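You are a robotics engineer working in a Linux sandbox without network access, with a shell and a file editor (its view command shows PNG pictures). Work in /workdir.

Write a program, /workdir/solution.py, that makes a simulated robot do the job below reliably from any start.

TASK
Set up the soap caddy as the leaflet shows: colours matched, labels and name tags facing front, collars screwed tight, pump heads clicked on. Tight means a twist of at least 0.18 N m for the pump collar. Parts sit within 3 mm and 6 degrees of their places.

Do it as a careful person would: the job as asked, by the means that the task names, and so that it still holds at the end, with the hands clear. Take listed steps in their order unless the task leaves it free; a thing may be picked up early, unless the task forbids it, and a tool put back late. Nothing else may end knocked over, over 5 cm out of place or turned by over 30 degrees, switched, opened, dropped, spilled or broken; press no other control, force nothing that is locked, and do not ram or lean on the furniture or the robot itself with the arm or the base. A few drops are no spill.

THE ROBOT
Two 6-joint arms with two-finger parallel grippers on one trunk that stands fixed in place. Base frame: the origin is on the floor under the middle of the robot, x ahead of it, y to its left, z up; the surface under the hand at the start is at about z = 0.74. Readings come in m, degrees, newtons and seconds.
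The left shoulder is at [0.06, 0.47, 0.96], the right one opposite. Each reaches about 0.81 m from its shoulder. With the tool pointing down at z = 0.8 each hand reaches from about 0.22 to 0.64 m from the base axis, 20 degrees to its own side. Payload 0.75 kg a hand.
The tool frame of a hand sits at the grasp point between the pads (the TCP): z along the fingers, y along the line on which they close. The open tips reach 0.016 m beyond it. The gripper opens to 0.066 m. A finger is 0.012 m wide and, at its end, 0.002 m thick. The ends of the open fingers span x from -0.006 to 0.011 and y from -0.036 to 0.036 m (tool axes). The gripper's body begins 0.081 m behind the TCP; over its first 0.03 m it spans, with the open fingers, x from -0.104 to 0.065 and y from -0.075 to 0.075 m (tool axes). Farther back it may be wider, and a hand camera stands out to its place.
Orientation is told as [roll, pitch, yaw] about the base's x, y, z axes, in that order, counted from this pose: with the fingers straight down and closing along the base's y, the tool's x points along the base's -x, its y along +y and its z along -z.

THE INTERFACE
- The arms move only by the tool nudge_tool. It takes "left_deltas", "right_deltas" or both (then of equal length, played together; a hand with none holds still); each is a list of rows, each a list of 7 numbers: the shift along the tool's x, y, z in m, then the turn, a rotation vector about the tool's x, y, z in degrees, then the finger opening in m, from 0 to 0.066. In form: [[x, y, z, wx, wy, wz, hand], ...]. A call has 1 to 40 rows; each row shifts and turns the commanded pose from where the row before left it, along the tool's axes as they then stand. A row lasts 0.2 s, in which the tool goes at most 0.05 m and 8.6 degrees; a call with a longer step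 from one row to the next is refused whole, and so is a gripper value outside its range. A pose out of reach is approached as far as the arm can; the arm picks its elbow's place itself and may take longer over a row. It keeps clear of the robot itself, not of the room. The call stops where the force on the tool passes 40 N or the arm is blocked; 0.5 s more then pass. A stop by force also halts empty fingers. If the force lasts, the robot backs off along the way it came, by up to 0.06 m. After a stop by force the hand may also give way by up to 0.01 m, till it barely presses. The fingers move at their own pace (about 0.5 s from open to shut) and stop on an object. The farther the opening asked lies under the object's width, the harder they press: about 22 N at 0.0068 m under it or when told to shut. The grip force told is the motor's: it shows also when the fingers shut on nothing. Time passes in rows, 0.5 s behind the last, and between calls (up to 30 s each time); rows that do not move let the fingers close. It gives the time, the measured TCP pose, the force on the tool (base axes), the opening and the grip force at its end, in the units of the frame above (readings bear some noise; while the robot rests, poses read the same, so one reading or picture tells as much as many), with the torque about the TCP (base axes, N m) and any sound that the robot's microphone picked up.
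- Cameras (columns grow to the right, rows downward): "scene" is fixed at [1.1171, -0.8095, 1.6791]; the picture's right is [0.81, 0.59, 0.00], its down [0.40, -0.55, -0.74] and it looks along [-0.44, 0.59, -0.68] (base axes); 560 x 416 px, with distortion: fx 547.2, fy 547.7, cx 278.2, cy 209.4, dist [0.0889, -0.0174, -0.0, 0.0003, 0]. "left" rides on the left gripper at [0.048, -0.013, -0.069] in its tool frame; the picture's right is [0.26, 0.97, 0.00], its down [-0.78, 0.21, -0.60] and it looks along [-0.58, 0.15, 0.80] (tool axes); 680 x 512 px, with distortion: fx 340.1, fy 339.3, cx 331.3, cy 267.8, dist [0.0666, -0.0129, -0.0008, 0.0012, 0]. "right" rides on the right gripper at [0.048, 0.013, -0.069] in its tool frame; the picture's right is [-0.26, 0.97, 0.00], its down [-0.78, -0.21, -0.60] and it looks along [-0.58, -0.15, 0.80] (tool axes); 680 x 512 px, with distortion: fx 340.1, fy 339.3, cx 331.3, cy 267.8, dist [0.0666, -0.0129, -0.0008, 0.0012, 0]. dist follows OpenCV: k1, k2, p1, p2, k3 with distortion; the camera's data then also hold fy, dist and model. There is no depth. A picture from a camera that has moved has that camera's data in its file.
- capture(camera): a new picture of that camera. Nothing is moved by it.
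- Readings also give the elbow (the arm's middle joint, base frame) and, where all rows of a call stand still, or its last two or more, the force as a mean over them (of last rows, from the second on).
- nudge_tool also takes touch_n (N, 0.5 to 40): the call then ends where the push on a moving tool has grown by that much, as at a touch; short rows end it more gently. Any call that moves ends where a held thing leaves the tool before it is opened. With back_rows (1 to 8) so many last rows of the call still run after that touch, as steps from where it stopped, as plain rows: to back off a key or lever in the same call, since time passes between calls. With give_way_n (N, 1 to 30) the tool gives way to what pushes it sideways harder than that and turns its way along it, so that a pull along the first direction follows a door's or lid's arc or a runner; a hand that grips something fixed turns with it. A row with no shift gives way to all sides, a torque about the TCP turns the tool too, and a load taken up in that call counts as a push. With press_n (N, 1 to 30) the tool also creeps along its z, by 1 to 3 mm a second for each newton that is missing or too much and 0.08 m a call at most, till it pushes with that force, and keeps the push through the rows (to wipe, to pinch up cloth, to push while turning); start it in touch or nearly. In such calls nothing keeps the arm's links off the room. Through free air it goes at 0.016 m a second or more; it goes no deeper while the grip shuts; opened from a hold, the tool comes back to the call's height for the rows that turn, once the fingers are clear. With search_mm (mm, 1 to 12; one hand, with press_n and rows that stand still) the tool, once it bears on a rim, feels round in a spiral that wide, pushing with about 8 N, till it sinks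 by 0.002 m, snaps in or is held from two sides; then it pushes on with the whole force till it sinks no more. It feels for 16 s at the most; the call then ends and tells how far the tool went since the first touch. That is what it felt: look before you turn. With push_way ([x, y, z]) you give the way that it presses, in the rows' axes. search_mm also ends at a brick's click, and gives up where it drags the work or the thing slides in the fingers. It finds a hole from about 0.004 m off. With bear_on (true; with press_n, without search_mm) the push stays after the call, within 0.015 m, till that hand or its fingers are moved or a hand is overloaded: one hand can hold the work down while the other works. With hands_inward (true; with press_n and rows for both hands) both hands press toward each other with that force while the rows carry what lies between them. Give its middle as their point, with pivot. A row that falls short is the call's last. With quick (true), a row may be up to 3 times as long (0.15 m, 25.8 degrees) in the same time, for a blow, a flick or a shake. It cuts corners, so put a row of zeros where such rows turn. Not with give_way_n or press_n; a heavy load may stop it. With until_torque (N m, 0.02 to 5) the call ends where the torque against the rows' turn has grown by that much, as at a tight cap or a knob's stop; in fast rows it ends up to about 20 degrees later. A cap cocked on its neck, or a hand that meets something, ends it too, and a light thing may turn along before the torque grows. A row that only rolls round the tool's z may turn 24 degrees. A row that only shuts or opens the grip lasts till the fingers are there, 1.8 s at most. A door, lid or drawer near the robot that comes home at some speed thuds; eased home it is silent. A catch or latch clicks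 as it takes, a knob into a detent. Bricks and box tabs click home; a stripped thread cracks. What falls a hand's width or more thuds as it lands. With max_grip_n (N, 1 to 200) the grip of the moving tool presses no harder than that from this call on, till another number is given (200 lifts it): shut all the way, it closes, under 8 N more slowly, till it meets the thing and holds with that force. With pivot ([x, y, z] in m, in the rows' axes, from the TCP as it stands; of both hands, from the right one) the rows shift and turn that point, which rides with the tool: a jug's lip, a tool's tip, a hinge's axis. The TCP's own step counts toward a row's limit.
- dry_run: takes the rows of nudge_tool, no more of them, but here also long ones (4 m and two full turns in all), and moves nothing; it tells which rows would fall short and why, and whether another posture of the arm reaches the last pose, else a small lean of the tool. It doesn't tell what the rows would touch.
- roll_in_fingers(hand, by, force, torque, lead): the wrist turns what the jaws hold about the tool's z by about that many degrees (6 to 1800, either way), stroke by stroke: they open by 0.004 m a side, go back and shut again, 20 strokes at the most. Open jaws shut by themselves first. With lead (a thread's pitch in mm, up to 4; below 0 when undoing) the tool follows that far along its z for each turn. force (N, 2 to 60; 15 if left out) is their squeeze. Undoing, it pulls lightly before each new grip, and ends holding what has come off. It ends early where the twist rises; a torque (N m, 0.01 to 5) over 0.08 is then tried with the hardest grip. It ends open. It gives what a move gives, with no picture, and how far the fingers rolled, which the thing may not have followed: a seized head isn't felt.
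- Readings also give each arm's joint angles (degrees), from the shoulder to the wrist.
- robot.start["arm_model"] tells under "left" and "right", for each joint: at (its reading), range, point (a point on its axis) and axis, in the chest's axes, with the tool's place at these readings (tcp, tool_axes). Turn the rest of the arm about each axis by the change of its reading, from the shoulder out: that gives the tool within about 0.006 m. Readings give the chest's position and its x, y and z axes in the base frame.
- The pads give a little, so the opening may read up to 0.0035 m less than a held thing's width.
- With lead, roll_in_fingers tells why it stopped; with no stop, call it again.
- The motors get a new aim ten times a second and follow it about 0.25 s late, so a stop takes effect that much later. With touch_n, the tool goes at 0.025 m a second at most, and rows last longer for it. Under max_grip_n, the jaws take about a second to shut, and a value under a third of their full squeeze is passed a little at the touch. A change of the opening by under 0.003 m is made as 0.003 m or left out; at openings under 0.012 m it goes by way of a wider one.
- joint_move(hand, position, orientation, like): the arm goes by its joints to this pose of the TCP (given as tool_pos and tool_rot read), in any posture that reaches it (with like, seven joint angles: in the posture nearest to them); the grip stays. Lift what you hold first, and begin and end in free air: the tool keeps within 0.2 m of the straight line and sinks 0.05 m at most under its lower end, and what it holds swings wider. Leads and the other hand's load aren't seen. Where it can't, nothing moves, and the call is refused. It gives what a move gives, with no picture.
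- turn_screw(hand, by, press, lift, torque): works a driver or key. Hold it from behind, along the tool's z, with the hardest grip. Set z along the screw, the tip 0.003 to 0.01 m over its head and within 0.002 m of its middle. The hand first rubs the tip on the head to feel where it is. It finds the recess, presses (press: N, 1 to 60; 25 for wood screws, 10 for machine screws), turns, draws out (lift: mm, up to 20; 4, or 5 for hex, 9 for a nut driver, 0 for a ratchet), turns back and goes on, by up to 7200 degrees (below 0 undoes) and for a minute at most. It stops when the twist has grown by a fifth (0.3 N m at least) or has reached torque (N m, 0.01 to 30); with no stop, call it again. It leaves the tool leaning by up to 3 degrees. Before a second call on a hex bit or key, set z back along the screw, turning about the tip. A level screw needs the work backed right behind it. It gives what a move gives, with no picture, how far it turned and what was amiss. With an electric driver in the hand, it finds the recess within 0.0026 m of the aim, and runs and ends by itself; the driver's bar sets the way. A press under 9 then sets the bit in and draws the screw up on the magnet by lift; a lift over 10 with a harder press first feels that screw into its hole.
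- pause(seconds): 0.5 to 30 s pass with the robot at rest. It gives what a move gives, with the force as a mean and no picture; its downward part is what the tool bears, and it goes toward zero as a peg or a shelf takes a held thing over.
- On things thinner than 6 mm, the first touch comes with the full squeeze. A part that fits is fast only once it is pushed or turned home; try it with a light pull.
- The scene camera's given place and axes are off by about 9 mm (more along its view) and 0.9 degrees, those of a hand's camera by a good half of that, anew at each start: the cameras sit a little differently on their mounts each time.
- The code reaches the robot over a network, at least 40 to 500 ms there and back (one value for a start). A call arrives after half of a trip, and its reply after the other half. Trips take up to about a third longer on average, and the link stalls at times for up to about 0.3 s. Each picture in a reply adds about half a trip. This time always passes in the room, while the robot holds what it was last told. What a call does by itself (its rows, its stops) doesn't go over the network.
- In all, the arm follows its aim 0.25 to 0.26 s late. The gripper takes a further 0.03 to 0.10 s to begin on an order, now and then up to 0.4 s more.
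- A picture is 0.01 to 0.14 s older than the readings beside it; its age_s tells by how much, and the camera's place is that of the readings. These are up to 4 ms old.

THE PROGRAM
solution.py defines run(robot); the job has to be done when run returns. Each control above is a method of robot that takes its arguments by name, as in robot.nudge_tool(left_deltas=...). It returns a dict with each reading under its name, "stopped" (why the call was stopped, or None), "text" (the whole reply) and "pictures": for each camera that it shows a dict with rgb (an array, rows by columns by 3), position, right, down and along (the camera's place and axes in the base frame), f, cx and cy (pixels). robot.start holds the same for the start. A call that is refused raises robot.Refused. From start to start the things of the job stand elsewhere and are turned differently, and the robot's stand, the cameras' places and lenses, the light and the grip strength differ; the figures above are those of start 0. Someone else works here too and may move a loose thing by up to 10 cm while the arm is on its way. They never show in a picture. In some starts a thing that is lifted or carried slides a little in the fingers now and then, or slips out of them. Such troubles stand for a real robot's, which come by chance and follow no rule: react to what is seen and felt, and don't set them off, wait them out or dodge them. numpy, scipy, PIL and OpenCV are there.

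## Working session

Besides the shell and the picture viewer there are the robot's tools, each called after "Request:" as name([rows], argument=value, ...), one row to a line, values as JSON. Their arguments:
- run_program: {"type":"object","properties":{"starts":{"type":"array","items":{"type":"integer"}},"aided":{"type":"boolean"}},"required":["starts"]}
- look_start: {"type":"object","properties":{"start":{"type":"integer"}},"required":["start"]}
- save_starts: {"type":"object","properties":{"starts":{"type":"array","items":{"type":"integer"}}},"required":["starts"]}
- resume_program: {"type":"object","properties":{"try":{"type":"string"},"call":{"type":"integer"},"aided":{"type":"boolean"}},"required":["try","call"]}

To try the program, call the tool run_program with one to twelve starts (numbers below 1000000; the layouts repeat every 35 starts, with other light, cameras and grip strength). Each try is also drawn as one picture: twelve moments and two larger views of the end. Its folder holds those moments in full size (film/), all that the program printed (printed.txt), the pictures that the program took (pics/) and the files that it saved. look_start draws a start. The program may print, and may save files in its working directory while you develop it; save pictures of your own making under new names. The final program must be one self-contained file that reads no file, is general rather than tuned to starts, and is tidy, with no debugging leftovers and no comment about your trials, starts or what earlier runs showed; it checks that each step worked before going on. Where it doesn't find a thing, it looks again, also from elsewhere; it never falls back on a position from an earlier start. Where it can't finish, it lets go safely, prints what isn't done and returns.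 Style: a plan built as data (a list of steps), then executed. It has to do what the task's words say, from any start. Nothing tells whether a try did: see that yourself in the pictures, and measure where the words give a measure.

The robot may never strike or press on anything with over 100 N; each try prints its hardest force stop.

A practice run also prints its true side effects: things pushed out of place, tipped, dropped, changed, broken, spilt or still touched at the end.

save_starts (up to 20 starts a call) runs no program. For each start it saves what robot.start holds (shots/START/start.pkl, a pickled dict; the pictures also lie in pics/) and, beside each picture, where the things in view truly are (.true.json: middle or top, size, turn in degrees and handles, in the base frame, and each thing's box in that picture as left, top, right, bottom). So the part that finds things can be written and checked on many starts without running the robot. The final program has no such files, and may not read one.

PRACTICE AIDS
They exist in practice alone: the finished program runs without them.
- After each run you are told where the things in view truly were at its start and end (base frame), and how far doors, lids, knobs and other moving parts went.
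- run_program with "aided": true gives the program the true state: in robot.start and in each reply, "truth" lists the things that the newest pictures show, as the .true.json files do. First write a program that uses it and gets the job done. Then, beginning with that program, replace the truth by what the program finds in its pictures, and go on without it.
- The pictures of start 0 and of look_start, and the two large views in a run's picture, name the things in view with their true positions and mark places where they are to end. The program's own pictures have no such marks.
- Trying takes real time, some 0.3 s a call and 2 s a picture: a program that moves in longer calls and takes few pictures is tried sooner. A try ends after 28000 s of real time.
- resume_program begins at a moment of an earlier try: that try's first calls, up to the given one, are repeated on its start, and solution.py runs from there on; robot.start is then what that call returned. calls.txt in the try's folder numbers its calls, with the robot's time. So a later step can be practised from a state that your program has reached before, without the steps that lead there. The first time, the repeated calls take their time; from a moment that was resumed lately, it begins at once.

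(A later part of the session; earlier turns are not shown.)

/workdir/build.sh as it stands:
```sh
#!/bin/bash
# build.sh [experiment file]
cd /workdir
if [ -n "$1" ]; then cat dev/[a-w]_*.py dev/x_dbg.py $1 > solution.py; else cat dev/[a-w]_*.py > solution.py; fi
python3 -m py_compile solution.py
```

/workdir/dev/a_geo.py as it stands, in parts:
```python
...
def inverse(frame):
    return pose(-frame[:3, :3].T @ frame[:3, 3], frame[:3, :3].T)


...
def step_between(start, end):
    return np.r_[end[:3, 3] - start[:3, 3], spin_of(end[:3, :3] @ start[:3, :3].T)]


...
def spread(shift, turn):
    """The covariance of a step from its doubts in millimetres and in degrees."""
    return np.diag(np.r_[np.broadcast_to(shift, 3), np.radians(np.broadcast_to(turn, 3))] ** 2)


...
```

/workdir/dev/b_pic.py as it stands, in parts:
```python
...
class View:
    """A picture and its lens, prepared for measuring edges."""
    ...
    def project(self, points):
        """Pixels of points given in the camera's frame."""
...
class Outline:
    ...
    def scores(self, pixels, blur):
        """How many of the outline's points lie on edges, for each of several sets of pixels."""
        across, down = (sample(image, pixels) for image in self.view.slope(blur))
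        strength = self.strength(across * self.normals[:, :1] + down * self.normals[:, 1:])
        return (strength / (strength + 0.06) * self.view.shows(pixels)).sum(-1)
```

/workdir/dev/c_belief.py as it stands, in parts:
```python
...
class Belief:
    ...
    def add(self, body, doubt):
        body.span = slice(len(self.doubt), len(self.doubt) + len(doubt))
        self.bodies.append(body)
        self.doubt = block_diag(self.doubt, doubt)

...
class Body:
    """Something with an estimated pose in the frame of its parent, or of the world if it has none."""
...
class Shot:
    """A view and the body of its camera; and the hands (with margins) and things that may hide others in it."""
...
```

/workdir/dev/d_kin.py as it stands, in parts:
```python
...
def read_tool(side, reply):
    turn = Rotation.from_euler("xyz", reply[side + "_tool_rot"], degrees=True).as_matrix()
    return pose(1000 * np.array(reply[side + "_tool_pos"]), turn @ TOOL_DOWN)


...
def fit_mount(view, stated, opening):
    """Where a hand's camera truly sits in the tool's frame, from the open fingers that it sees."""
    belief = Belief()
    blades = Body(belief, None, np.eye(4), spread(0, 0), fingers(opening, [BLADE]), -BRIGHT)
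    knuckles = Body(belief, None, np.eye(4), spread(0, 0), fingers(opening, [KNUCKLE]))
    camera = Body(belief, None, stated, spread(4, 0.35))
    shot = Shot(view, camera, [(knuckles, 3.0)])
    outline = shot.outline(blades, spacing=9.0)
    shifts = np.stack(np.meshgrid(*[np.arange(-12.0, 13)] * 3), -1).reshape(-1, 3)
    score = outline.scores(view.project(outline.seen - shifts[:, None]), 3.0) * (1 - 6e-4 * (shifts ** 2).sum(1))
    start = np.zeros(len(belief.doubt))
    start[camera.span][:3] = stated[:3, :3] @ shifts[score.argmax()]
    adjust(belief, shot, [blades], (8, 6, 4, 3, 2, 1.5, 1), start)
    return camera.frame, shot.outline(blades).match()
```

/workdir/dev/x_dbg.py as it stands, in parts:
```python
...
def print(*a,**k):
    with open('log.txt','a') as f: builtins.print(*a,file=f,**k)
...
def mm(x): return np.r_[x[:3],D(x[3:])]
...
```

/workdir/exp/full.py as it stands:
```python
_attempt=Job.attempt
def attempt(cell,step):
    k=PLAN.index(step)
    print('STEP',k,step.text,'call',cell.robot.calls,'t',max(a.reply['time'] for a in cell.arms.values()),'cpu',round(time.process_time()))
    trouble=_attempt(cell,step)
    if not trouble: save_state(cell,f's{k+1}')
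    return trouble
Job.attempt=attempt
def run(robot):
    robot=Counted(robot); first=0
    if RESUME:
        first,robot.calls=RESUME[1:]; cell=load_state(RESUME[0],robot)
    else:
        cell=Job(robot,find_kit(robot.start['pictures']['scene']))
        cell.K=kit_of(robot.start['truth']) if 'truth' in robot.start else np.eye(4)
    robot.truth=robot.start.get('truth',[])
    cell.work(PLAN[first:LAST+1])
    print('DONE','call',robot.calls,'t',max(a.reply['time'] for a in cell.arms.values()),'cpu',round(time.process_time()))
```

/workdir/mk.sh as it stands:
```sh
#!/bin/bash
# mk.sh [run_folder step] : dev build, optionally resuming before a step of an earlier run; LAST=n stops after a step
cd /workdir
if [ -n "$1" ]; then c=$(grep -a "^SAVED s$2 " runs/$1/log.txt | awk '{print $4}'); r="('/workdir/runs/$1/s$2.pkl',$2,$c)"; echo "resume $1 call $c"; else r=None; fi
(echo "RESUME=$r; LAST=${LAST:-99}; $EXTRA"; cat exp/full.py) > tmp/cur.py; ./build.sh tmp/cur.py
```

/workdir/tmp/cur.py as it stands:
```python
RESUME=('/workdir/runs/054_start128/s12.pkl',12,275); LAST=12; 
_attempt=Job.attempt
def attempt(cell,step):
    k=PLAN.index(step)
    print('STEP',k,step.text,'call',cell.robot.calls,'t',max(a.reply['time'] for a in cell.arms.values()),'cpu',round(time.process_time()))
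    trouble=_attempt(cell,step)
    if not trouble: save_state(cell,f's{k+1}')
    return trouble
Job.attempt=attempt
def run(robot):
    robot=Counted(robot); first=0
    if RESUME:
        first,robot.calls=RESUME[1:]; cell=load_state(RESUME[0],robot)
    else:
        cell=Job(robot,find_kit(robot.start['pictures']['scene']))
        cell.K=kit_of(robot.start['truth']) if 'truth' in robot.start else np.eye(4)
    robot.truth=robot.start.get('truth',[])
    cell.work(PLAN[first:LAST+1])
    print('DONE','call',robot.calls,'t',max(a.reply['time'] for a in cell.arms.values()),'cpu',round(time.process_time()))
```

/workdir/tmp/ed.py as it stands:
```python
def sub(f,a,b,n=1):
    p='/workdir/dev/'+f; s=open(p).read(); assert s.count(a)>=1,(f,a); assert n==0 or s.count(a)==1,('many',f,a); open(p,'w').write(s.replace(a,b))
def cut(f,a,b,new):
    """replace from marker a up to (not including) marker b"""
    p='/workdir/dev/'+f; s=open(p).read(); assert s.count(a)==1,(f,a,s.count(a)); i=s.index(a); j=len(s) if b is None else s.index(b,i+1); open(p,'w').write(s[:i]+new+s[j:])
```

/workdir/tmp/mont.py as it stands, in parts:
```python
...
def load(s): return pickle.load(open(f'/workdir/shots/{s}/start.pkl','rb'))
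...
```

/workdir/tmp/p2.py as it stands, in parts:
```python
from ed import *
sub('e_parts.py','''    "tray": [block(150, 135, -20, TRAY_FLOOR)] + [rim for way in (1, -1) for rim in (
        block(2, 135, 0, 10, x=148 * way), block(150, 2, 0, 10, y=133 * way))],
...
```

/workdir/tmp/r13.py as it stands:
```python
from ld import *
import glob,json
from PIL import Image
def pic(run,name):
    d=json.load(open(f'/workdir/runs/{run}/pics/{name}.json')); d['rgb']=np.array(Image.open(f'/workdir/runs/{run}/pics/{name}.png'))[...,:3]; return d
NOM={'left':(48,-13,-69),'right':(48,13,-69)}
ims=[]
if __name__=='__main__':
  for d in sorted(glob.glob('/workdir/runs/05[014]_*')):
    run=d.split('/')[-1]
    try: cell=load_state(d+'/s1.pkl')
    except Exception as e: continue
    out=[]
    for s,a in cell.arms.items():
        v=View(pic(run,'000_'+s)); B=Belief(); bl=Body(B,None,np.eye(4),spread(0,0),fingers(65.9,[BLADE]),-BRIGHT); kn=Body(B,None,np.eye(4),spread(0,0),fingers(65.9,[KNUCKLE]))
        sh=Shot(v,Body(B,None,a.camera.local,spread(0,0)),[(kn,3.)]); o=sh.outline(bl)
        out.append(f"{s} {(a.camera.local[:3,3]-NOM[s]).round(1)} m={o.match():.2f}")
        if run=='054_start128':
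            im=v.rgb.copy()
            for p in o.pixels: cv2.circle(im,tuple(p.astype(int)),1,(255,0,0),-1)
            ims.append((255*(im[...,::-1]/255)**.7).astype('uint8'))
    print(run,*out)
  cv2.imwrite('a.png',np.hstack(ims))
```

View /workdir/tmp/a.png

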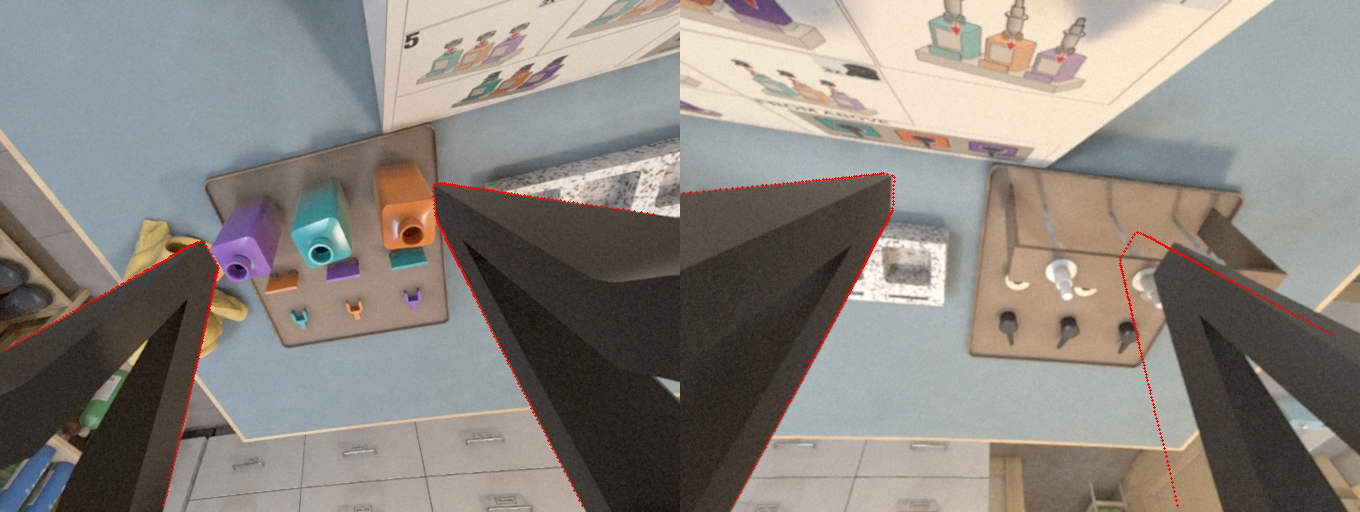

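```bash
cd /workdir/tmp; cat > p3.py <<'E'
from ed import *
cut('e_parts.py','    camera = Body(belief, None, stated, spread(4, 0.35))','    start = np.zeros(len(belief.doubt))','''    camera = Body(belief, None, stated, spread(6, 0.35))
    shot = Shot(view, camera, [(knuckles, 3.0)])
    outline = shot.outline(blades, spacing=9.0)
    shifts = np.stack(np.meshgrid(np.arange(-18.0, 19), np.arange(-18.0, 19), np.arange(-30.0, 31, 2)), -1).reshape(-1, 3)
    score = outline.scores(view.project(outline.seen - shifts[:, None]), 3.0) * (1 - shifts ** 2 @ (4e-4, 4e-4, 1e-4))
''')
E
python3 p3.py; cd ..; ./mk.sh; cd tmp; cat > r14.py <<'E'
from r13 import *
import time
seen=set(); t0=time.time()
for d in sorted(glob.glob('/workdir/runs/0[345]*_*'))+sorted(glob.glob('/workdir/shots/*')):
    n=d.split('start')[-1] if 'runs' in d else d.split('/')[-1]
    if n in seen or not glob.glob(d+'/pics/000_left.png') or ('runs' in d and not glob.glob(d+'/s1.pkl')): continue
    seen.add(n); out=[]
    for s in ('right','left'):
        p=json.load(open(f'{d}/pics/000_{s}.json')); p['rgb']=np.array(Image.open(f'{d}/pics/000_{s}.png'))[...,:3]; v=View(p)
        g=1 if s=='right' else -1
        R=np.array([[-.26*g,.97,0],[-.78,-.21*g,-.6],[-.58,-.15*g,.8]]).T; u,_,w=np.linalg.svd(R)
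        if 'shots' in d: st=pickle.load(open(d+'/start.pkl','rb')); T=inverse(read_tool(s,st))@v.stated; T0=T if n=='0' else globals().get('T0')
        else:
            st=pickle.load(open('/workdir/shots/0/start.pkl','rb')); T=inverse(read_tool(s,st))@View(st['pictures'][s]).stated
        F,m=fit_mount(v,T,65.9); e=step_between(np.eye(4),inverse(T)@F)
        out.append((n,s,*mm(e).round(1),round(m,2)))
    for o in out:
        globals().setdefault('ALL',[]).append(o[2:])
        if o[-1]<0.85 or abs(o[4])>11: print(*o)
A=np.array(ALL); print(len(A),A.std(0).round(2),np.abs(A).max(0),time.time()-t0)
E
python3 r14.py
```

```text
100 right 4.2 -0.0 12.1 -0.1 0.4 -0.1 0.98
54 right 1.2 4.6 4.0 -0.3 -0.1 -0.2 0.84
57 left -3.3 0.8 -11.6 0.4 0.1 -0.1 0.99
63 left 1.4 -4.3 -11.3 0.3 0.4 -0.0 1.0
66 left -8.4 0.5 12.2 -0.1 0.1 -0.2 0.95
87 left 1.4 0.5 -11.5 0.2 0.0 -0.5 0.98
104 right 1.0 0.1 11.8 -0.4 0.3 0.7 0.9
113 right 1.6 -1.8 5.2 -0.3 0.3 -0.5 0.83
127 right 4.5 0.5 12.5 -0.2 -0.1 0.6 0.83
128 left -1.0 -2.4 4.6 0.1 0.2 0.4 0.53
11 right 1.2 7.3 2.2 0.3 0.8 -0.6 0.64
14 right 2.8 0.8 4.5 0.3 0.3 -0.7 0.84
132 [3.24 3.13 5.64 0.28 0.28 0.31 0.06] [ 8.7  8.6 12.5  0.9  0.8  0.9  1. ] 61.99361300468445Traceback (most recent call last):
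  File "/workdir/tmp/p3.py", line 2, in <module>
    cut('e_parts.py','    camera = Body(belief, None, stated, spread(4, 0.35))','    start = np.zeros(len(belief.doubt))','''    camera = Body(belief, None, stated, spread(6, 0.35))
    ~~~^^^^^^^^^^^^^^^^^^^^^^^^^^^^^^^^^^^^^^^^^^^^^^^^^^^^^^^^^^^^^^^^^^^^^^^^^^^^^^^^^^^^^^^^^^^^^^^^^^^^^^^^^^^^^^^^^^^^^^^^^^^^^^^^^^^^^^^^^^^^^^^^^^^^^^^^^^^^^^^^^^^^^^^^^^^^^^
        shot = Shot(view, camera, [(knuckles, 3.0)])
        ^^^^^^^^^^^^^^^^^^^^^^^^^^^^^^^^^^^^^^^^^^^^
    ...<2 lines>...
        score = outline.scores(view.project(outline.seen - shifts[:, None]), 3.0) * (1 - shifts ** 2 @ (4e-4, 4e-4, 1e-4))
        ^^^^^^^^^^^^^^^^^^^^^^^^^^^^^^^^^^^^^^^^^^^^^^^^^^^^^^^^^^^^^^^^^^^^^^^^^^^^^^^^^^^^^^^^^^^^^^^^^^^^^^^^^^^^^^^^^^
    ''')
    ^^^^
  File "/workdir/tmp/ed.py", line 5, in cut
    p='/workdir/dev/'+f; s=open(p).read(); assert s.count(a)==1,(f,a,s.count(a)); i=s.index(a); j=len(s) if b is None else s.index(b,i+1); open(p,'w').write(s[:i]+new+s[j:])
                                                  ^^^^^^^^^^^^^
AssertionError: ('e_parts.py', '    camera = Body(belief, None, stated, spread(4, 0.35))', 0)
```

```bash
cd /workdir/tmp; grep -l "def fit_mount" ../dev/*.py; sed -i "s/cut('e_parts.py'/cut('d_kin.py'/" p3.py; python3 p3.py; cd ..; ./mk.sh; cd tmp; python3 r14.py
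```

```text
../dev/d_kin.pyTraceback (most recent call last):
  File "/workdir/tmp/r14.py", line 15, in <module>
    F,m=fit_mount(v,T,65.9); e=step_between(np.eye(4),inverse(T)@F)
        ~~~~~~~~~^^^^^^^^^^
  File "/workdir/dev/d_kin.py", line 164, in fit_mount
    score = outline.scores(view.project(outline.seen - shifts[:, None]), 3.0) * (1 - shifts ** 2 @ (4e-4, 4e-4, 1e-4))
            ~~~~~~~~~~~~~~^^^^^^^^^^^^^^^^^^^^^^^^^^^^^^^^^^^^^^^^^^^^^^^^^^^
  File "/workdir/dev/b_pic.py", line 142, in scores
    across, down = (sample(image, pixels) for image in self.view.slope(blur))
    ^^^^^^^^^^^^
  File "/workdir/dev/b_pic.py", line 142, in <genexpr>
    across, down = (sample(image, pixels) for image in self.view.slope(blur))
                    ~~~~~~^^^^^^^^^^^^^^^
  File "/workdir/dev/b_pic.py", line 53, in sample
    return cv2.remap(image, flat[..., 0], flat[..., 1], cv2.INTER_LINEAR,
           ~~~~~~~~~^^^^^^^^^^^^^^^^^^^^^^^^^^^^^^^^^^^^^^^^^^^^^^^^^^^^^
                     borderMode=cv2.BORDER_REPLICATE).reshape(pixels.shape[:-1] + (3,))
                     ^^^^^^^^^^^^^^^^^^^^^^^^^^^^^^^^
cv2.error: OpenCV(4.12.0) /io/opencv/modules/imgproc/src/imgwarp.cpp:1713: error: (-215:Assertion failed) dst.cols < SHRT_MAX && dst.rows < SHRT_MAX && src.cols < SHRT_MAX && src.rows < SHRT_MAX in function 'remap'
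```

```bash
cd /workdir/tmp; cat > p3.py <<'E'
from ed import *
sub('d_kin.py','np.meshgrid(np.arange(-18.0, 19), np.arange(-18.0, 19), np.arange(-30.0, 31, 2)), -1)','np.meshgrid(*[np.linspace(-most, most, 31) for most in (17, 17, 30)]), -1)')
E
python3 p3.py; cd ..; ./mk.sh; cd tmp; python3 r14.py
```

```text
100 right 4.2 -0.0 12.1 -0.1 0.4 -0.1 0.98
54 right 1.2 4.6 4.0 -0.3 -0.1 -0.2 0.84
57 left -3.3 0.8 -11.6 0.5 0.1 -0.1 0.99
63 left 1.4 -4.3 -11.3 0.3 0.4 -0.0 1.0
66 left -8.4 0.4 12.2 -0.1 0.1 -0.2 0.95
87 left 1.4 0.6 -11.5 0.3 0.0 -0.5 0.98
104 right 1.0 0.1 11.8 -0.4 0.3 0.7 0.9
113 right 1.6 -1.8 5.2 -0.3 0.3 -0.5 0.83
127 right 4.5 0.4 12.5 -0.2 -0.1 0.6 0.83
128 left -4.2 -5.9 16.5 0.0 -0.0 0.3 0.99
11 right 5.4 1.8 14.3 0.1 0.2 0.1 0.98
14 right 2.8 0.8 4.5 0.3 0.3 -0.7 0.84
132 [3.3  3.1  5.92 0.28 0.27 0.31 0.04] [ 8.8  8.6 16.5  0.9  0.7  0.9  1. ] 93.97072887420654
```

```bash
cd /workdir; ./mk.sh; rm -rf dev_bak5; cp -r dev dev_bak5
```

```text
(no output)
```

Request:
run_program(starts=[141,143,146,149,152,155,159,161,164,168,170,173], aided=true)

```text
start 141: the program ran to its end; ended at 1758 s after 956 calls; force stops 0; side effects: none; picture: runs/057_start141/film.png
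truly, at the start (base frame, m): square pump bottle middle [0.428, -0.161, 0.803], turned 98.0 degrees; name tag middle [0.523, -0.076, 0.762], turned 90.0 degrees; dip tube pump middle [0.402, 0.346, 0.819], turned 90.0 degrees; lock clip middle [0.606, -0.245, 0.75], turned 90.0 degrees; square pump bottle middle [0.428, -0.076, 0.803], turned 84.0 degrees; name tag middle [0.524, -0.246, 0.762], turned 90.0 degrees; dip tube pump middle [0.402, 0.418, 0.819], turned 90.0 degrees; lock clip middle [0.605, -0.16, 0.75], turned 90.0 degrees; square pump bottle middle [0.429, -0.246, 0.803], turned 94.0 degrees; name tag middle [0.523, -0.161, 0.762], turned 90.0 degrees; dip tube pump middle [0.401, 0.49, 0.819], turned 90.0 degrees; lock clip middle [0.605, -0.075, 0.75], turned 90.0 degrees; pump collar middle [0.499, 0.334, 0.752], turned 90.0 degrees; press-on pump head middle [0.592, 0.339, 0.754], turned 105.0 degrees; pump collar middle [0.499, 0.419, 0.752], turned 90.0 degrees; press-on pump head middle [0.574, 0.419, 0.754], turned -119.0 degrees
truly, at the end (base frame, m): square pump bottle middle [0.439, 0.034, 0.807], turned 91.0 degrees; name tag middle [0.484, 0.035, 0.778], turned 91.0 degrees; lock clip middle [0.446, 0.035, 0.878], turned 92.0 degrees; square pump bottle middle [0.438, 0.106, 0.807], turned 91.0 degrees; name tag middle [0.483, 0.107, 0.778], turned 91.0 degrees; lock clip middle [0.444, 0.106, 0.878], turned 91.0 degrees; square pump bottle middle [0.437, 0.178, 0.807], turned 91.0 degrees; name tag middle [0.482, 0.178, 0.778], turned 91.0 degrees; lock clip middle [0.445, 0.177, 0.878], turned 89.0 degrees; pump collar middle [0.439, 0.034, 0.864], turned 24.0 degrees; press-on pump head middle [0.452, 0.035, 0.896], turned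 93.0 degrees; pump collar middle [0.438, 0.106, 0.864], turned 17.0 degrees; press-on pump head middle [0.451, 0.106, 0.896], turned 91.0 degrees; pump collar middle [0.437, 0.178, 0.864], turned -130.0 degrees; press-on pump head middle [0.451, 0.178, 0.896], turned 90.0 degrees; yellow pyjama top middle [0.527, -0.404, 0.775], its own corners (two of the hem, then the upper outer ends) [[0.599, -0.406, 0.742], [0.541, -0.407, 0.741], [0.486, -0.315, 0.744], [0.59, -0.467, 0.741]], the middle of its top edge [0.428, -0.384, 0.742], 19% lying open

start 143: the program ran to its end; ended at 1627 s after 863 calls; force stops 0; side effects: none; picture: runs/057_start143/film.png
truly, at the start (base frame, m): square pump bottle middle [0.443, -0.204, 0.803], turned 101.0 degrees; name tag middle [0.534, -0.114, 0.762], turned 93.0 degrees; dip tube pump middle [0.397, 0.303, 0.819], turned 93.0 degrees; lock clip middle [0.624, -0.281, 0.75], turned 93.0 degrees; square pump bottle middle [0.439, -0.119, 0.803], turned 87.0 degrees; name tag middle [0.542, -0.284, 0.762], turned 93.0 degrees; dip tube pump middle [0.394, 0.375, 0.819], turned 93.0 degrees; lock clip middle [0.62, -0.196, 0.75], turned 93.0 degrees; square pump bottle middle [0.447, -0.289, 0.803], turned 97.0 degrees; name tag middle [0.538, -0.199, 0.762], turned 93.0 degrees; dip tube pump middle [0.39, 0.446, 0.819], turned 93.0 degrees; lock clip middle [0.616, -0.111, 0.75], turned 93.0 degrees; pump collar middle [0.495, 0.294, 0.752], turned 93.0 degrees; press-on pump head middle [0.587, 0.302, 0.754], turned 108.0 degrees; pump collar middle [0.491, 0.379, 0.752], turned 93.0 degrees; press-on pump head middle [0.584, 0.381, 0.754], turned 83.0 degrees
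truly, at the end (base frame, m): square pump bottle middle [0.424, -0.019, 0.807], turned 95.0 degrees; name tag middle [0.469, -0.015, 0.778], turned 95.0 degrees; lock clip middle [0.432, -0.019, 0.878], turned 96.0 degrees; square pump bottle middle [0.417, 0.052, 0.807], turned 96.0 degrees; name tag middle [0.462, 0.056, 0.778], turned 96.0 degrees; lock clip middle [0.425, 0.053, 0.878], turned 96.0 degrees; square pump bottle middle [0.41, 0.124, 0.807], turned 95.0 degrees; name tag middle [0.454, 0.129, 0.778], turned 96.0 degrees; lock clip middle [0.418, 0.125, 0.878], turned 96.0 degrees; pump collar middle [0.424, -0.019, 0.864], turned 84.0 degrees; press-on pump head middle [0.438, -0.018, 0.896], turned 93.0 degrees; pump collar middle [0.417, 0.052, 0.864], turned 86.0 degrees; press-on pump head middle [0.431, 0.055, 0.896], turned 99.0 degrees; pump collar middle [0.41, 0.124, 0.864], turned -155.0 degrees; press-on pump head middle [0.423, 0.126, 0.896], turned 95.0 degrees; yellow pyjama top middle [0.527, -0.454, 0.775], its own corners (two of the hem, then the upper outer ends) [[0.599, -0.456, 0.742], [0.541, -0.457, 0.741], [0.486, -0.365, 0.744], [0.59, -0.517, 0.741]], the middle of its top edge [0.428, -0.434, 0.742], 19% lying open

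start 146: the program ran to its end; ended at 1889 s after 888 calls; force stops 0; side effects: none; picture: runs/057_start146/film.png
truly, at the start (base frame, m): square pump bottle middle [0.496, -0.266, 0.803], turned 101.0 degrees; name tag middle [0.587, -0.177, 0.762], turned 93.0 degrees; dip tube pump middle [0.45, 0.24, 0.819], turned 93.0 degrees; lock clip middle [0.677, -0.343, 0.75], turned 93.0 degrees; square pump bottle middle [0.492, -0.181, 0.803], turned 87.0 degrees; name tag middle [0.595, -0.346, 0.762], turned 93.0 degrees; dip tube pump middle [0.446, 0.312, 0.819], turned 93.0 degrees; lock clip middle [0.673, -0.258, 0.75], turned 93.0 degrees; square pump bottle middle [0.5, -0.351, 0.803], turned 97.0 degrees; name tag middle [0.591, -0.261, 0.762], turned 93.0 degrees; dip tube pump middle [0.443, 0.384, 0.819], turned 93.0 degrees; lock clip middle [0.669, -0.173, 0.75], turned 93.0 degrees; pump collar middle [0.547, 0.232, 0.752], turned 93.0 degrees; press-on pump head middle [0.64, 0.24, 0.754], turned 108.0 degrees; pump collar middle [0.543, 0.317, 0.752], turned 93.0 degrees; press-on pump head middle [0.637, 0.319, 0.754], turned 83.0 degrees
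truly, at the end (base frame, m): square pump bottle middle [0.475, -0.082, 0.807], turned 92.0 degrees; name tag middle [0.519, -0.081, 0.778], turned 92.0 degrees; lock clip middle [0.485, -0.083, 0.878], turned 91.0 degrees; square pump bottle middle [0.471, -0.01, 0.807], turned 92.0 degrees; name tag middle [0.516, -0.009, 0.778], turned 92.0 degrees; dip tube pump middle [0.471, -0.01, 0.827], turned 123.0 degrees; lock clip middle [0.478, -0.011, 0.878], turned 92.0 degrees; square pump bottle middle [0.468, 0.061, 0.807], turned 92.0 degrees; name tag middle [0.513, 0.064, 0.778], turned 93.0 degrees; lock clip middle [0.475, 0.061, 0.878], turned 93.0 degrees; pump collar middle [0.475, -0.082, 0.864], turned -68.0 degrees; press-on pump head middle [0.488, -0.083, 0.896], turned 91.0 degrees; pump collar middle [0.471, -0.01, 0.864], turned -11.0 degrees; press-on pump head middle [0.485, -0.01, 0.896], turned 92.0 degrees; pump collar middle [0.468, 0.061, 0.864], turned 23.0 degrees; press-on pump head middle [0.482, 0.062, 0.896], turned 92.0 degrees

start 149: the program ran to its end; ended at 1259 s after 627 calls; force stops 0; side effects: none; picture: runs/057_start149/film.png
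truly, at the start (base frame, m): square pump bottle middle [0.439, -0.205, 0.803], turned 97.0 degrees; name tag middle [0.535, -0.121, 0.762], turned 89.0 degrees; dip tube pump middle [0.423, 0.303, 0.819], turned 89.0 degrees; lock clip middle [0.615, -0.292, 0.75], turned 89.0 degrees; square pump bottle middle [0.44, -0.12, 0.803], turned 83.0 degrees; name tag middle [0.533, -0.291, 0.762], turned 89.0 degrees; dip tube pump middle [0.423, 0.375, 0.819], turned 89.0 degrees; lock clip middle [0.616, -0.207, 0.75], turned 89.0 degrees; square pump bottle middle [0.438, -0.29, 0.803], turned 93.0 degrees; name tag middle [0.534, -0.206, 0.762], turned 89.0 degrees; dip tube pump middle [0.424, 0.447, 0.819], turned 89.0 degrees; lock clip middle [0.617, -0.122, 0.75], turned 89.0 degrees; pump collar middle [0.519, 0.289, 0.752], turned 89.0 degrees; press-on pump head middle [0.613, 0.292, 0.754], turned 104.0 degrees; pump collar middle [0.52, 0.374, 0.752], turned 89.0 degrees; press-on pump head middle [0.596, 0.394, 0.754], turned 133.0 degrees
truly, at the end (base frame, m): square pump bottle middle [0.424, -0.023, 0.807], turned 87.0 degrees; name tag middle [0.468, -0.025, 0.778], turned 88.0 degrees; dip tube pump middle [0.424, -0.023, 0.827], turned -57.0 degrees; lock clip middle [0.616, -0.292, 0.75], turned 90.0 degrees; square pump bottle middle [0.427, 0.048, 0.807], turned 88.0 degrees; name tag middle [0.471, 0.046, 0.778], turned 88.0 degrees; dip tube pump middle [0.426, 0.048, 0.827], turned -158.0 degrees; lock clip middle [0.616, -0.207, 0.75], turned 90.0 degrees; square pump bottle middle [0.429, 0.12, 0.807], turned 88.0 degrees; name tag middle [0.474, 0.118, 0.778], turned 88.0 degrees; dip tube pump middle [0.43, 0.12, 0.827], turned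 -151.0 degrees; lock clip middle [0.617, -0.122, 0.75], turned 90.0 degrees; pump collar middle [0.424, -0.023, 0.864], turned 10.0 degrees; press-on pump head middle [0.609, 0.291, 0.754], turned 104.0 degrees; pump collar middle [0.427, 0.048, 0.864], turned 17.0 degrees; press-on pump head middle [0.594, 0.393, 0.754], turned 133.0 degrees
Could not screw the purple bottle's collar tight: the left arm was held up: stopped in row 20 (left hand): the held thing left the tool; the commanded pose is now the measured one.
Not done: screw the purple bottle's collar tight; slide the purple lock clip on; slide the orange lock clip on; slide the teal lock clip on; see that the teal lock clip sits right; click a head onto the teal bottle; see that the orange lock clip sits right; click a head onto the orange bottle; see that the purple lock clip sits right; click a head onto the purple bottle; see that the teal bottle's head faces front; see that the orange bottle's head faces front; see that the purple bottle's head faces front; take the hands away

start 152: the program ran to its end; ended at 1570 s after 882 calls; force stops 0; side effects: none; picture: runs/057_start152/film.png
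truly, at the start (base frame, m): square pump bottle middle [0.466, -0.345, 0.803], turned 96.0 degrees; name tag middle [0.564, -0.263, 0.762], turned 88.0 degrees; dip tube pump middle [0.459, 0.163, 0.819], turned 88.0 degrees; lock clip middle [0.641, -0.435, 0.75], turned 88.0 degrees; square pump bottle middle [0.469, -0.26, 0.803], turned 82.0 degrees; name tag middle [0.559, -0.433, 0.762], turned 88.0 degrees; dip tube pump middle [0.461, 0.235, 0.819], turned 88.0 degrees; lock clip middle [0.643, -0.35, 0.75], turned 88.0 degrees; square pump bottle middle [0.464, -0.43, 0.803], turned 92.0 degrees; name tag middle [0.561, -0.348, 0.762], turned 88.0 degrees; dip tube pump middle [0.463, 0.307, 0.819], turned 88.0 degrees; lock clip middle [0.646, -0.266, 0.75], turned 88.0 degrees; pump collar middle [0.555, 0.147, 0.752], turned 88.0 degrees; press-on pump head middle [0.649, 0.148, 0.754], turned 103.0 degrees; pump collar middle [0.558, 0.232, 0.752], turned 88.0 degrees; press-on pump head middle [0.651, 0.227, 0.754], turned 78.0 degrees
truly, at the end (base frame, m): square pump bottle middle [0.463, -0.106, 0.807], turned 89.0 degrees; name tag middle [0.508, -0.106, 0.778], turned 90.0 degrees; lock clip middle [0.469, -0.106, 0.878], turned 91.0 degrees; square pump bottle middle [0.463, -0.034, 0.807], turned 90.0 degrees; name tag middle [0.507, -0.034, 0.778], turned 90.0 degrees; lock clip middle [0.473, -0.034, 0.878], turned 88.0 degrees; square pump bottle middle [0.462, 0.038, 0.807], turned 90.0 degrees; name tag middle [0.507, 0.039, 0.778], turned 90.0 degrees; lock clip middle [0.469, 0.037, 0.878], turned 88.0 degrees; pump collar middle [0.463, -0.106, 0.864], turned -70.0 degrees; press-on pump head middle [0.476, -0.105, 0.896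], turned 89.0 degrees; pump collar middle [0.463, -0.034, 0.864], turned -42.0 degrees; press-on pump head middle [0.476, -0.033, 0.896], turned 89.0 degrees; pump collar middle [0.462, 0.038, 0.864], turned -15.0 degrees; press-on pump head middle [0.476, 0.038, 0.896], turned 90.0 degrees; yellow pyjama top middle [0.577, -0.604, 0.775], its own corners (two of the hem, then the upper outer ends) [[0.649, -0.606, 0.742], [0.59, -0.607, 0.741], [0.536, -0.515, 0.744], [0.64, -0.667, 0.741]], the middle of its top edge [0.478, -0.584, 0.742], 19% lying open

start 155: the program ran to its end; ended at 1710 s after 882 calls; force stops 0; side effects: none; picture: runs/057_start155/film.png
truly, at the start (base frame, m): square pump bottle middle [0.474, -0.263, 0.803], turned 98.0 degrees; name tag middle [0.569, -0.179, 0.762], turned 90.0 degrees; dip tube pump middle [0.453, 0.245, 0.819], turned 90.0 degrees; lock clip middle [0.65, -0.349, 0.75], turned 90.0 degrees; square pump bottle middle [0.474, -0.178, 0.803], turned 84.0 degrees; name tag middle [0.569, -0.349, 0.762], turned 90.0 degrees; dip tube pump middle [0.453, 0.317, 0.819], turned 90.0 degrees; lock clip middle [0.651, -0.264, 0.75], turned 90.0 degrees; square pump bottle middle [0.473, -0.348, 0.803], turned 94.0 degrees; name tag middle [0.569, -0.264, 0.762], turned 90.0 degrees; dip tube pump middle [0.453, 0.389, 0.819], turned 90.0 degrees; lock clip middle [0.651, -0.179, 0.75], turned 90.0 degrees; pump collar middle [0.55, 0.231, 0.752], turned 90.0 degrees; press-on pump head middle [0.643, 0.235, 0.754], turned 105.0 degrees; pump collar middle [0.532, 0.33, 0.752], turned -31.0 degrees; press-on pump head middle [0.644, 0.314, 0.754], turned 80.0 degrees
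truly, at the end (base frame, m): square pump bottle middle [0.462, -0.08, 0.807], turned 89.0 degrees; name tag middle [0.508, -0.081, 0.778], turned 88.0 degrees; lock clip middle [0.47, -0.079, 0.878], turned 92.0 degrees; square pump bottle middle [0.463, -0.008, 0.807], turned 89.0 degrees; name tag middle [0.509, -0.009, 0.778], turned 89.0 degrees; lock clip middle [0.471, -0.008, 0.878], turned 94.0 degrees; square pump bottle middle [0.465, 0.064, 0.807], turned 89.0 degrees; name tag middle [0.51, 0.063, 0.778], turned 90.0 degrees; lock clip middle [0.472, 0.064, 0.878], turned 91.0 degrees; pump collar middle [0.462, -0.08, 0.864], turned -41.0 degrees; press-on pump head middle [0.476, -0.08, 0.896], turned 89.0 degrees; pump collar middle [0.463, -0.008, 0.864], turned -161.0 degrees; press-on pump head middle [0.477, -0.009, 0.896], turned 88.0 degrees; pump collar middle [0.465, 0.064, 0.864], turned 19.0 degrees; press-on pump head middle [0.479, 0.064, 0.896], turned 92.0 degrees; yellow pyjama top middle [0.576, -0.503, 0.774], its own corners (two of the hem, then the upper outer ends) [[0.649, -0.506, 0.742], [0.591, -0.507, 0.741], [0.536, -0.415, 0.744], [0.64, -0.567, 0.741]], the middle of its top edge [0.478, -0.484, 0.742], 19% lying open

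start 159: the program ran to its end; ended at 2099 s after 1161 calls; force stops 0; side effects: none; picture: runs/057_start159/film.png
truly, at the start (base frame, m): square pump bottle middle [0.526, -0.247, 0.803], turned 98.0 degrees; name tag middle [0.621, -0.162, 0.762], turned 90.0 degrees; dip tube pump middle [0.504, 0.261, 0.819], turned 90.0 degrees; lock clip middle [0.703, -0.333, 0.75], turned 90.0 degrees; square pump bottle middle [0.526, -0.162, 0.803], turned 84.0 degrees; name tag middle [0.621, -0.333, 0.762], turned 90.0 degrees; dip tube pump middle [0.504, 0.333, 0.819], turned 90.0 degrees; lock clip middle [0.703, -0.248, 0.75], turned 90.0 degrees; square pump bottle middle [0.525, -0.332, 0.803], turned 94.0 degrees; name tag middle [0.621, -0.248, 0.762], turned 90.0 degrees; dip tube pump middle [0.504, 0.405, 0.819], turned 90.0 degrees; lock clip middle [0.703, -0.163, 0.75], turned 90.0 degrees; pump collar middle [0.601, 0.248, 0.752], turned 90.0 degrees; press-on pump head middle [0.694, 0.251, 0.754], turned 105.0 degrees; pump collar middle [0.615, 0.324, 0.752], turned -75.0 degrees; press-on pump head middle [0.694, 0.33, 0.754], turned 80.0 degrees
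truly, at the end (base frame, m): square pump bottle middle [0.522, -0.063, 0.807], turned 89.0 degrees; name tag middle [0.568, -0.063, 0.778], turned 89.0 degrees; lock clip middle [0.53, -0.063, 0.878], turned 89.0 degrees; square pump bottle middle [0.523, 0.009, 0.807], turned 89.0 degrees; name tag middle [0.568, 0.009, 0.778], turned 90.0 degrees; dip tube pump middle [0.523, 0.009, 0.827], turned -2.0 degrees; lock clip middle [0.53, 0.009, 0.878], turned 87.0 degrees; square pump bottle middle [0.524, 0.081, 0.807], turned 89.0 degrees; name tag middle [0.569, 0.081, 0.778], turned 89.0 degrees; dip tube pump middle [0.524, 0.082, 0.827], turned -33.0 degrees; lock clip middle [0.532, 0.081, 0.878], turned 88.0 degrees; pump collar middle [0.522, -0.063, 0.864], turned -43.0 degrees; press-on pump head middle [0.536, -0.063, 0.896], turned 89.0 degrees; pump collar middle [0.523, 0.009, 0.864], turned 123.0 degrees; press-on pump head middle [0.536, 0.009, 0.896], turned 89.0 degrees; pump collar middle [0.524, 0.081, 0.864], turned -16.0 degrees

start 161: the program ran to its end; ended at 1687 s after 915 calls; force stops 0; side effects: none; picture: runs/057_start161/film.png
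truly, at the start (base frame, m): square pump bottle middle [0.491, -0.312, 0.803], turned 99.0 degrees; name tag middle [0.585, -0.226, 0.762], turned 91.0 degrees; dip tube pump middle [0.462, 0.195, 0.819], turned 91.0 degrees; lock clip middle [0.669, -0.395, 0.75], turned 91.0 degrees; square pump bottle middle [0.49, -0.227, 0.803], turned 85.0 degrees; name tag middle [0.587, -0.396, 0.762], turned 91.0 degrees; dip tube pump middle [0.461, 0.267, 0.819], turned 91.0 degrees; lock clip middle [0.668, -0.31, 0.75], turned 91.0 degrees; square pump bottle middle [0.492, -0.397, 0.803], turned 95.0 degrees; name tag middle [0.586, -0.311, 0.762], turned 91.0 degrees; dip tube pump middle [0.46, 0.339, 0.819], turned 91.0 degrees; lock clip middle [0.667, -0.225, 0.75], turned 91.0 degrees; pump collar middle [0.559, 0.184, 0.752], turned 91.0 degrees; press-on pump head middle [0.652, 0.188, 0.754], turned 106.0 degrees; pump collar middle [0.558, 0.269, 0.752], turned 91.0 degrees; press-on pump head middle [0.617, 0.278, 0.754], turned -94.0 degrees
truly, at the end (base frame, m): square pump bottle middle [0.475, -0.092, 0.807], turned 88.0 degrees; name tag middle [0.521, -0.094, 0.778], turned 88.0 degrees; lock clip middle [0.483, -0.093, 0.878], turned 87.0 degrees; square pump bottle middle [0.478, -0.02, 0.807], turned 88.0 degrees; name tag middle [0.523, -0.022, 0.778], turned 88.0 degrees; lock clip middle [0.484, -0.021, 0.878], turned 87.0 degrees; square pump bottle middle [0.48, 0.051, 0.807], turned 88.0 degrees; name tag middle [0.525, 0.05, 0.778], turned 88.0 degrees; lock clip middle [0.487, 0.052, 0.878], turned 88.0 degrees; pump collar middle [0.475, -0.092, 0.864], turned -75.0 degrees; press-on pump head middle [0.488, -0.093, 0.896],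 turned 88.0 degrees; pump collar middle [0.478, -0.02, 0.864], turned -46.0 degrees; press-on pump head middle [0.491, -0.021, 0.896], turned 88.0 degrees; pump collar middle [0.48, 0.051, 0.864], turned 72.0 degrees; press-on pump head middle [0.494, 0.051, 0.896], turned 87.0 degrees; yellow pyjama top middle [0.576, -0.554, 0.775], its own corners (two of the hem, then the upper outer ends) [[0.649, -0.556, 0.742], [0.59, -0.557, 0.741], [0.536, -0.465, 0.744], [0.64, -0.617, 0.741]], the middle of its top edge [0.478, -0.534, 0.742], 19% lying open

start 164: the program ran to its end; ended at 1588 s after 891 calls; force stops 0; side effects: none; picture: runs/057_start164/film.png
truly, at the start (base frame, m): square pump bottle middle [0.476, -0.253, 0.803], turned 99.0 degrees; name tag middle [0.57, -0.167, 0.762], turned 91.0 degrees; dip tube pump middle [0.449, 0.255, 0.819], turned 91.0 degrees; lock clip middle [0.654, -0.336, 0.75], turned 91.0 degrees; square pump bottle middle [0.475, -0.168, 0.803], turned 85.0 degrees; name tag middle [0.572, -0.337, 0.762], turned 91.0 degrees; dip tube pump middle [0.448, 0.327, 0.819], turned 91.0 degrees; lock clip middle [0.653, -0.251, 0.75], turned 91.0 degrees; square pump bottle middle [0.477, -0.338, 0.803], turned 95.0 degrees; name tag middle [0.571, -0.252, 0.762], turned 91.0 degrees; dip tube pump middle [0.447, 0.399, 0.819], turned 91.0 degrees; lock clip middle [0.652, -0.166, 0.75], turned 91.0 degrees; pump collar middle [0.546, 0.243, 0.752], turned 91.0 degrees; press-on pump head middle [0.639, 0.247, 0.754], turned 106.0 degrees; pump collar middle [0.545, 0.328, 0.752], turned 91.0 degrees; press-on pump head middle [0.632, 0.313, 0.754], turned 96.0 degrees
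truly, at the end (base frame, m): square pump bottle middle [0.48, -0.065, 0.807], turned 89.0 degrees; name tag middle [0.525, -0.065, 0.778], turned 89.0 degrees; lock clip middle [0.488, -0.064, 0.878], turned 88.0 degrees; square pump bottle middle [0.481, 0.007, 0.807], turned 90.0 degrees; name tag middle [0.526, 0.007, 0.778], turned 89.0 degrees; dip tube pump middle [0.481, 0.007, 0.827], turned 151.0 degrees; lock clip middle [0.489, 0.006, 0.878], turned 90.0 degrees; square pump bottle middle [0.481, 0.079, 0.807], turned 89.0 degrees; name tag middle [0.526, 0.079, 0.778], turned 89.0 degrees; lock clip middle [0.489, 0.078, 0.878], turned 89.0 degrees; pump collar middle [0.48, -0.065, 0.864], turned -44.0 degrees; press-on pump head middle [0.494, -0.066, 0.896], turned 87.0 degrees; pump collar middle [0.481, 0.007, 0.864], turned -13.0 degrees; press-on pump head middle [0.495, 0.007, 0.896], turned 90.0 degrees; pump collar middle [0.481, 0.079, 0.864], turned 79.0 degrees; press-on pump head middle [0.494, 0.079, 0.896], turned 89.0 degrees

start 168: the program ran to its end; ended at 2144 s after 1074 calls; force stops 0; side effects: none; picture: runs/057_start168/film.png
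truly, at the start (base frame, m): square pump bottle middle [0.497, -0.167, 0.803], turned 99.0 degrees; name tag middle [0.59, -0.08, 0.762], turned 91.0 degrees; dip tube pump middle [0.462, 0.34, 0.819], turned 92.0 degrees; lock clip middle [0.676, -0.248, 0.75], turned 91.0 degrees; square pump bottle middle [0.495, -0.082, 0.803], turned 85.0 degrees; name tag middle [0.594, -0.25, 0.762], turned 91.0 degrees; dip tube pump middle [0.46, 0.412, 0.819], turned 92.0 degrees; lock clip middle [0.674, -0.163, 0.75], turned 91.0 degrees; square pump bottle middle [0.499, -0.252, 0.803], turned 96.0 degrees; name tag middle [0.592, -0.165, 0.762], turned 91.0 degrees; dip tube pump middle [0.458, 0.484, 0.819], turned 92.0 degrees; lock clip middle [0.672, -0.078, 0.75], turned 91.0 degrees; pump collar middle [0.559, 0.329, 0.752], turned 92.0 degrees; press-on pump head middle [0.652, 0.335, 0.754], turned 107.0 degrees; pump collar middle [0.557, 0.414, 0.752], turned 92.0 degrees; press-on pump head middle [0.65, 0.415, 0.754], turned 82.0 degrees
truly, at the end (base frame, m): square pump bottle middle [0.48, 0.015, 0.807], turned 93.0 degrees; name tag middle [0.525, 0.017, 0.778], turned 93.0 degrees; lock clip middle [0.489, 0.016, 0.878], turned 101.0 degrees; square pump bottle middle [0.476, 0.086, 0.807], turned 94.0 degrees; name tag middle [0.52, 0.089, 0.778], turned 93.0 degrees; dip tube pump middle [0.476, 0.087, 0.827], turned -82.0 degrees; lock clip middle [0.483, 0.087, 0.878], turned 91.0 degrees; square pump bottle middle [0.472, 0.158, 0.807], turned 92.0 degrees; name tag middle [0.517, 0.16, 0.778], turned 92.0 degrees; lock clip middle [0.48, 0.159, 0.878], turned 94.0 degrees; pump collar middle [0.48, 0.015, 0.864], turned -39.0 degrees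; press-on pump head middle [0.492, 0.015, 0.896], turned 93.0 degrees; pump collar middle [0.476, 0.086, 0.864], turned 86.0 degrees; press-on pump head middle [0.49, 0.088, 0.896], turned 93.0 degrees; pump collar middle [0.472, 0.158, 0.864], turned 45.0 degrees; press-on pump head middle [0.486, 0.159, 0.896], turned 92.0 degrees

start 170: the program ran to its end; ended at 2060 s after 967 calls; force stops 0; side effects: none; picture: runs/057_start170/film.png
truly, at the start (base frame, m): square pump bottle middle [0.471, -0.143, 0.803], turned 97.0 degrees; name tag middle [0.568, -0.06, 0.762], turned 89.0 degrees; dip tube pump middle [0.459, 0.365, 0.819], turned 89.0 degrees; lock clip middle [0.647, -0.232, 0.75], turned 89.0 degrees; square pump bottle middle [0.473, -0.058, 0.803], turned 83.0 degrees; name tag middle [0.565, -0.23, 0.762], turned 89.0 degrees; dip tube pump middle [0.461, 0.437, 0.819], turned 89.0 degrees; lock clip middle [0.648, -0.147, 0.75], turned 89.0 degrees; square pump bottle middle [0.47, -0.228, 0.803], turned 93.0 degrees; name tag middle [0.566, -0.145, 0.762], turned 89.0 degrees; dip tube pump middle [0.462, 0.509, 0.819], turned 89.0 degrees; lock clip middle [0.65, -0.062, 0.75], turned 89.0 degrees; pump collar middle [0.556, 0.35, 0.752], turned 89.0 degrees; press-on pump head middle [0.649, 0.352, 0.754], turned 104.0 degrees; pump collar middle [0.558, 0.435, 0.752], turned 89.0 degrees; press-on pump head middle [0.651, 0.431, 0.754], turned 79.0 degrees
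truly, at the end (base frame, m): square pump bottle middle [0.462, 0.075, 0.807], turned 88.0 degrees; name tag middle [0.507, 0.074, 0.778], turned 89.0 degrees; dip tube pump middle [0.462, 0.075, 0.827], turned -81.0 degrees; lock clip middle [0.646, -0.232, 0.75], turned 89.0 degrees; square pump bottle middle [0.464, 0.148, 0.807], turned 88.0 degrees; name tag middle [0.508, 0.146, 0.778], turned 88.0 degrees; dip tube pump middle [0.464, 0.148, 0.827], turned -152.0 degrees; lock clip middle [0.495, 0.158, 0.784], turned 89.0 degrees; square pump bottle middle [0.466, 0.22, 0.807], turned 88.0 degrees; name tag middle [0.51, 0.218, 0.778], turned 88.0 degrees; dip tube pump middle [0.466, 0.22, 0.827], turned -154.0 degrees; lock clip middle [0.474, 0.22, 0.878], turned 89.0 degrees; pump collar middle [0.462, 0.075, 0.864], turned 78.0 degrees; press-on pump head middle [0.65, 0.352, 0.754], turned 104.0 degrees; pump collar middle [0.464, 0.148, 0.864], turned 77.0 degrees; press-on pump head middle [0.651, 0.431, 0.754], turned 79.0 degrees
Could not slide the orange lock clip on: not found: orange clip.
Not done: slide the orange lock clip on; slide the teal lock clip on; see that the teal lock clip sits right; click a head onto the teal bottle; see that the orange lock clip sits right; click a head onto the orange bottle; see that the purple lock clip sits right; click a head onto the purple bottle; see that the teal bottle's head faces front; see that the orange bottle's head faces front; see that the purple bottle's head faces front; take the hands away

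start 173: the program ran to its end; ended at 2272 s after 1182 calls; force stops 0; side effects: none; picture: runs/057_start173/film.png
truly, at the start (base frame, m): square pump bottle middle [0.53, -0.255, 0.803], turned 98.0 degrees; name tag middle [0.625, -0.17, 0.762], turned 90.0 degrees; dip tube pump middle [0.508, 0.253, 0.819], turned 90.0 degrees; lock clip middle [0.707, -0.34, 0.75], turned 90.0 degrees; square pump bottle middle [0.53, -0.17, 0.803], turned 84.0 degrees; name tag middle [0.625, -0.34, 0.762], turned 90.0 degrees; dip tube pump middle [0.508, 0.325, 0.819], turned 90.0 degrees; lock clip middle [0.707, -0.255, 0.75], turned 90.0 degrees; square pump bottle middle [0.53, -0.34, 0.803], turned 94.0 degrees; name tag middle [0.625, -0.255, 0.762], turned 90.0 degrees; dip tube pump middle [0.508, 0.397, 0.819], turned 90.0 degrees; lock clip middle [0.707, -0.17, 0.75], turned 90.0 degrees; pump collar middle [0.605, 0.24, 0.752], turned 90.0 degrees; press-on pump head middle [0.698, 0.243, 0.754], turned 105.0 degrees; pump collar middle [0.605, 0.325, 0.752], turned 90.0 degrees; press-on pump head middle [0.698, 0.323, 0.754], turned 80.0 degrees
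truly, at the end (base frame, m): square pump bottle middle [0.52, -0.034, 0.807], turned 91.0 degrees; name tag middle [0.565, -0.033, 0.778], turned 91.0 degrees; lock clip middle [0.528, -0.035, 0.878], turned 91.0 degrees; square pump bottle middle [0.518, 0.038, 0.807], turned 91.0 degrees; name tag middle [0.564, 0.038, 0.778], turned 91.0 degrees; lock clip middle [0.525, 0.037, 0.878], turned 91.0 degrees; square pump bottle middle [0.517, 0.109, 0.807], turned 91.0 degrees; name tag middle [0.562, 0.111, 0.778], turned 91.0 degrees; lock clip middle [0.524, 0.109, 0.878], turned 89.0 degrees; pump collar middle [0.52, -0.034, 0.864], turned -43.0 degrees; press-on pump head middle [0.534, -0.034, 0.896], turned 91.0 degrees; pump collar middle [0.518, 0.038, 0.864], turned -41.0 degrees; press-on pump head middle [0.532, 0.038, 0.896], turned 92.0 degrees; pump collar middle [0.517, 0.109, 0.864], turned -9.0 degrees; press-on pump head middle [0.531, 0.11, 0.896], turned 90.0 degrees; yellow pyjama top middle [0.627, -0.504, 0.775], its own corners (two of the hem, then the upper outer ends) [[0.699, -0.506, 0.742], [0.64, -0.507, 0.741], [0.586, -0.415, 0.744], [0.69, -0.567, 0.741]], the middle of its top edge [0.528, -0.484, 0.742], 19% lying open
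```

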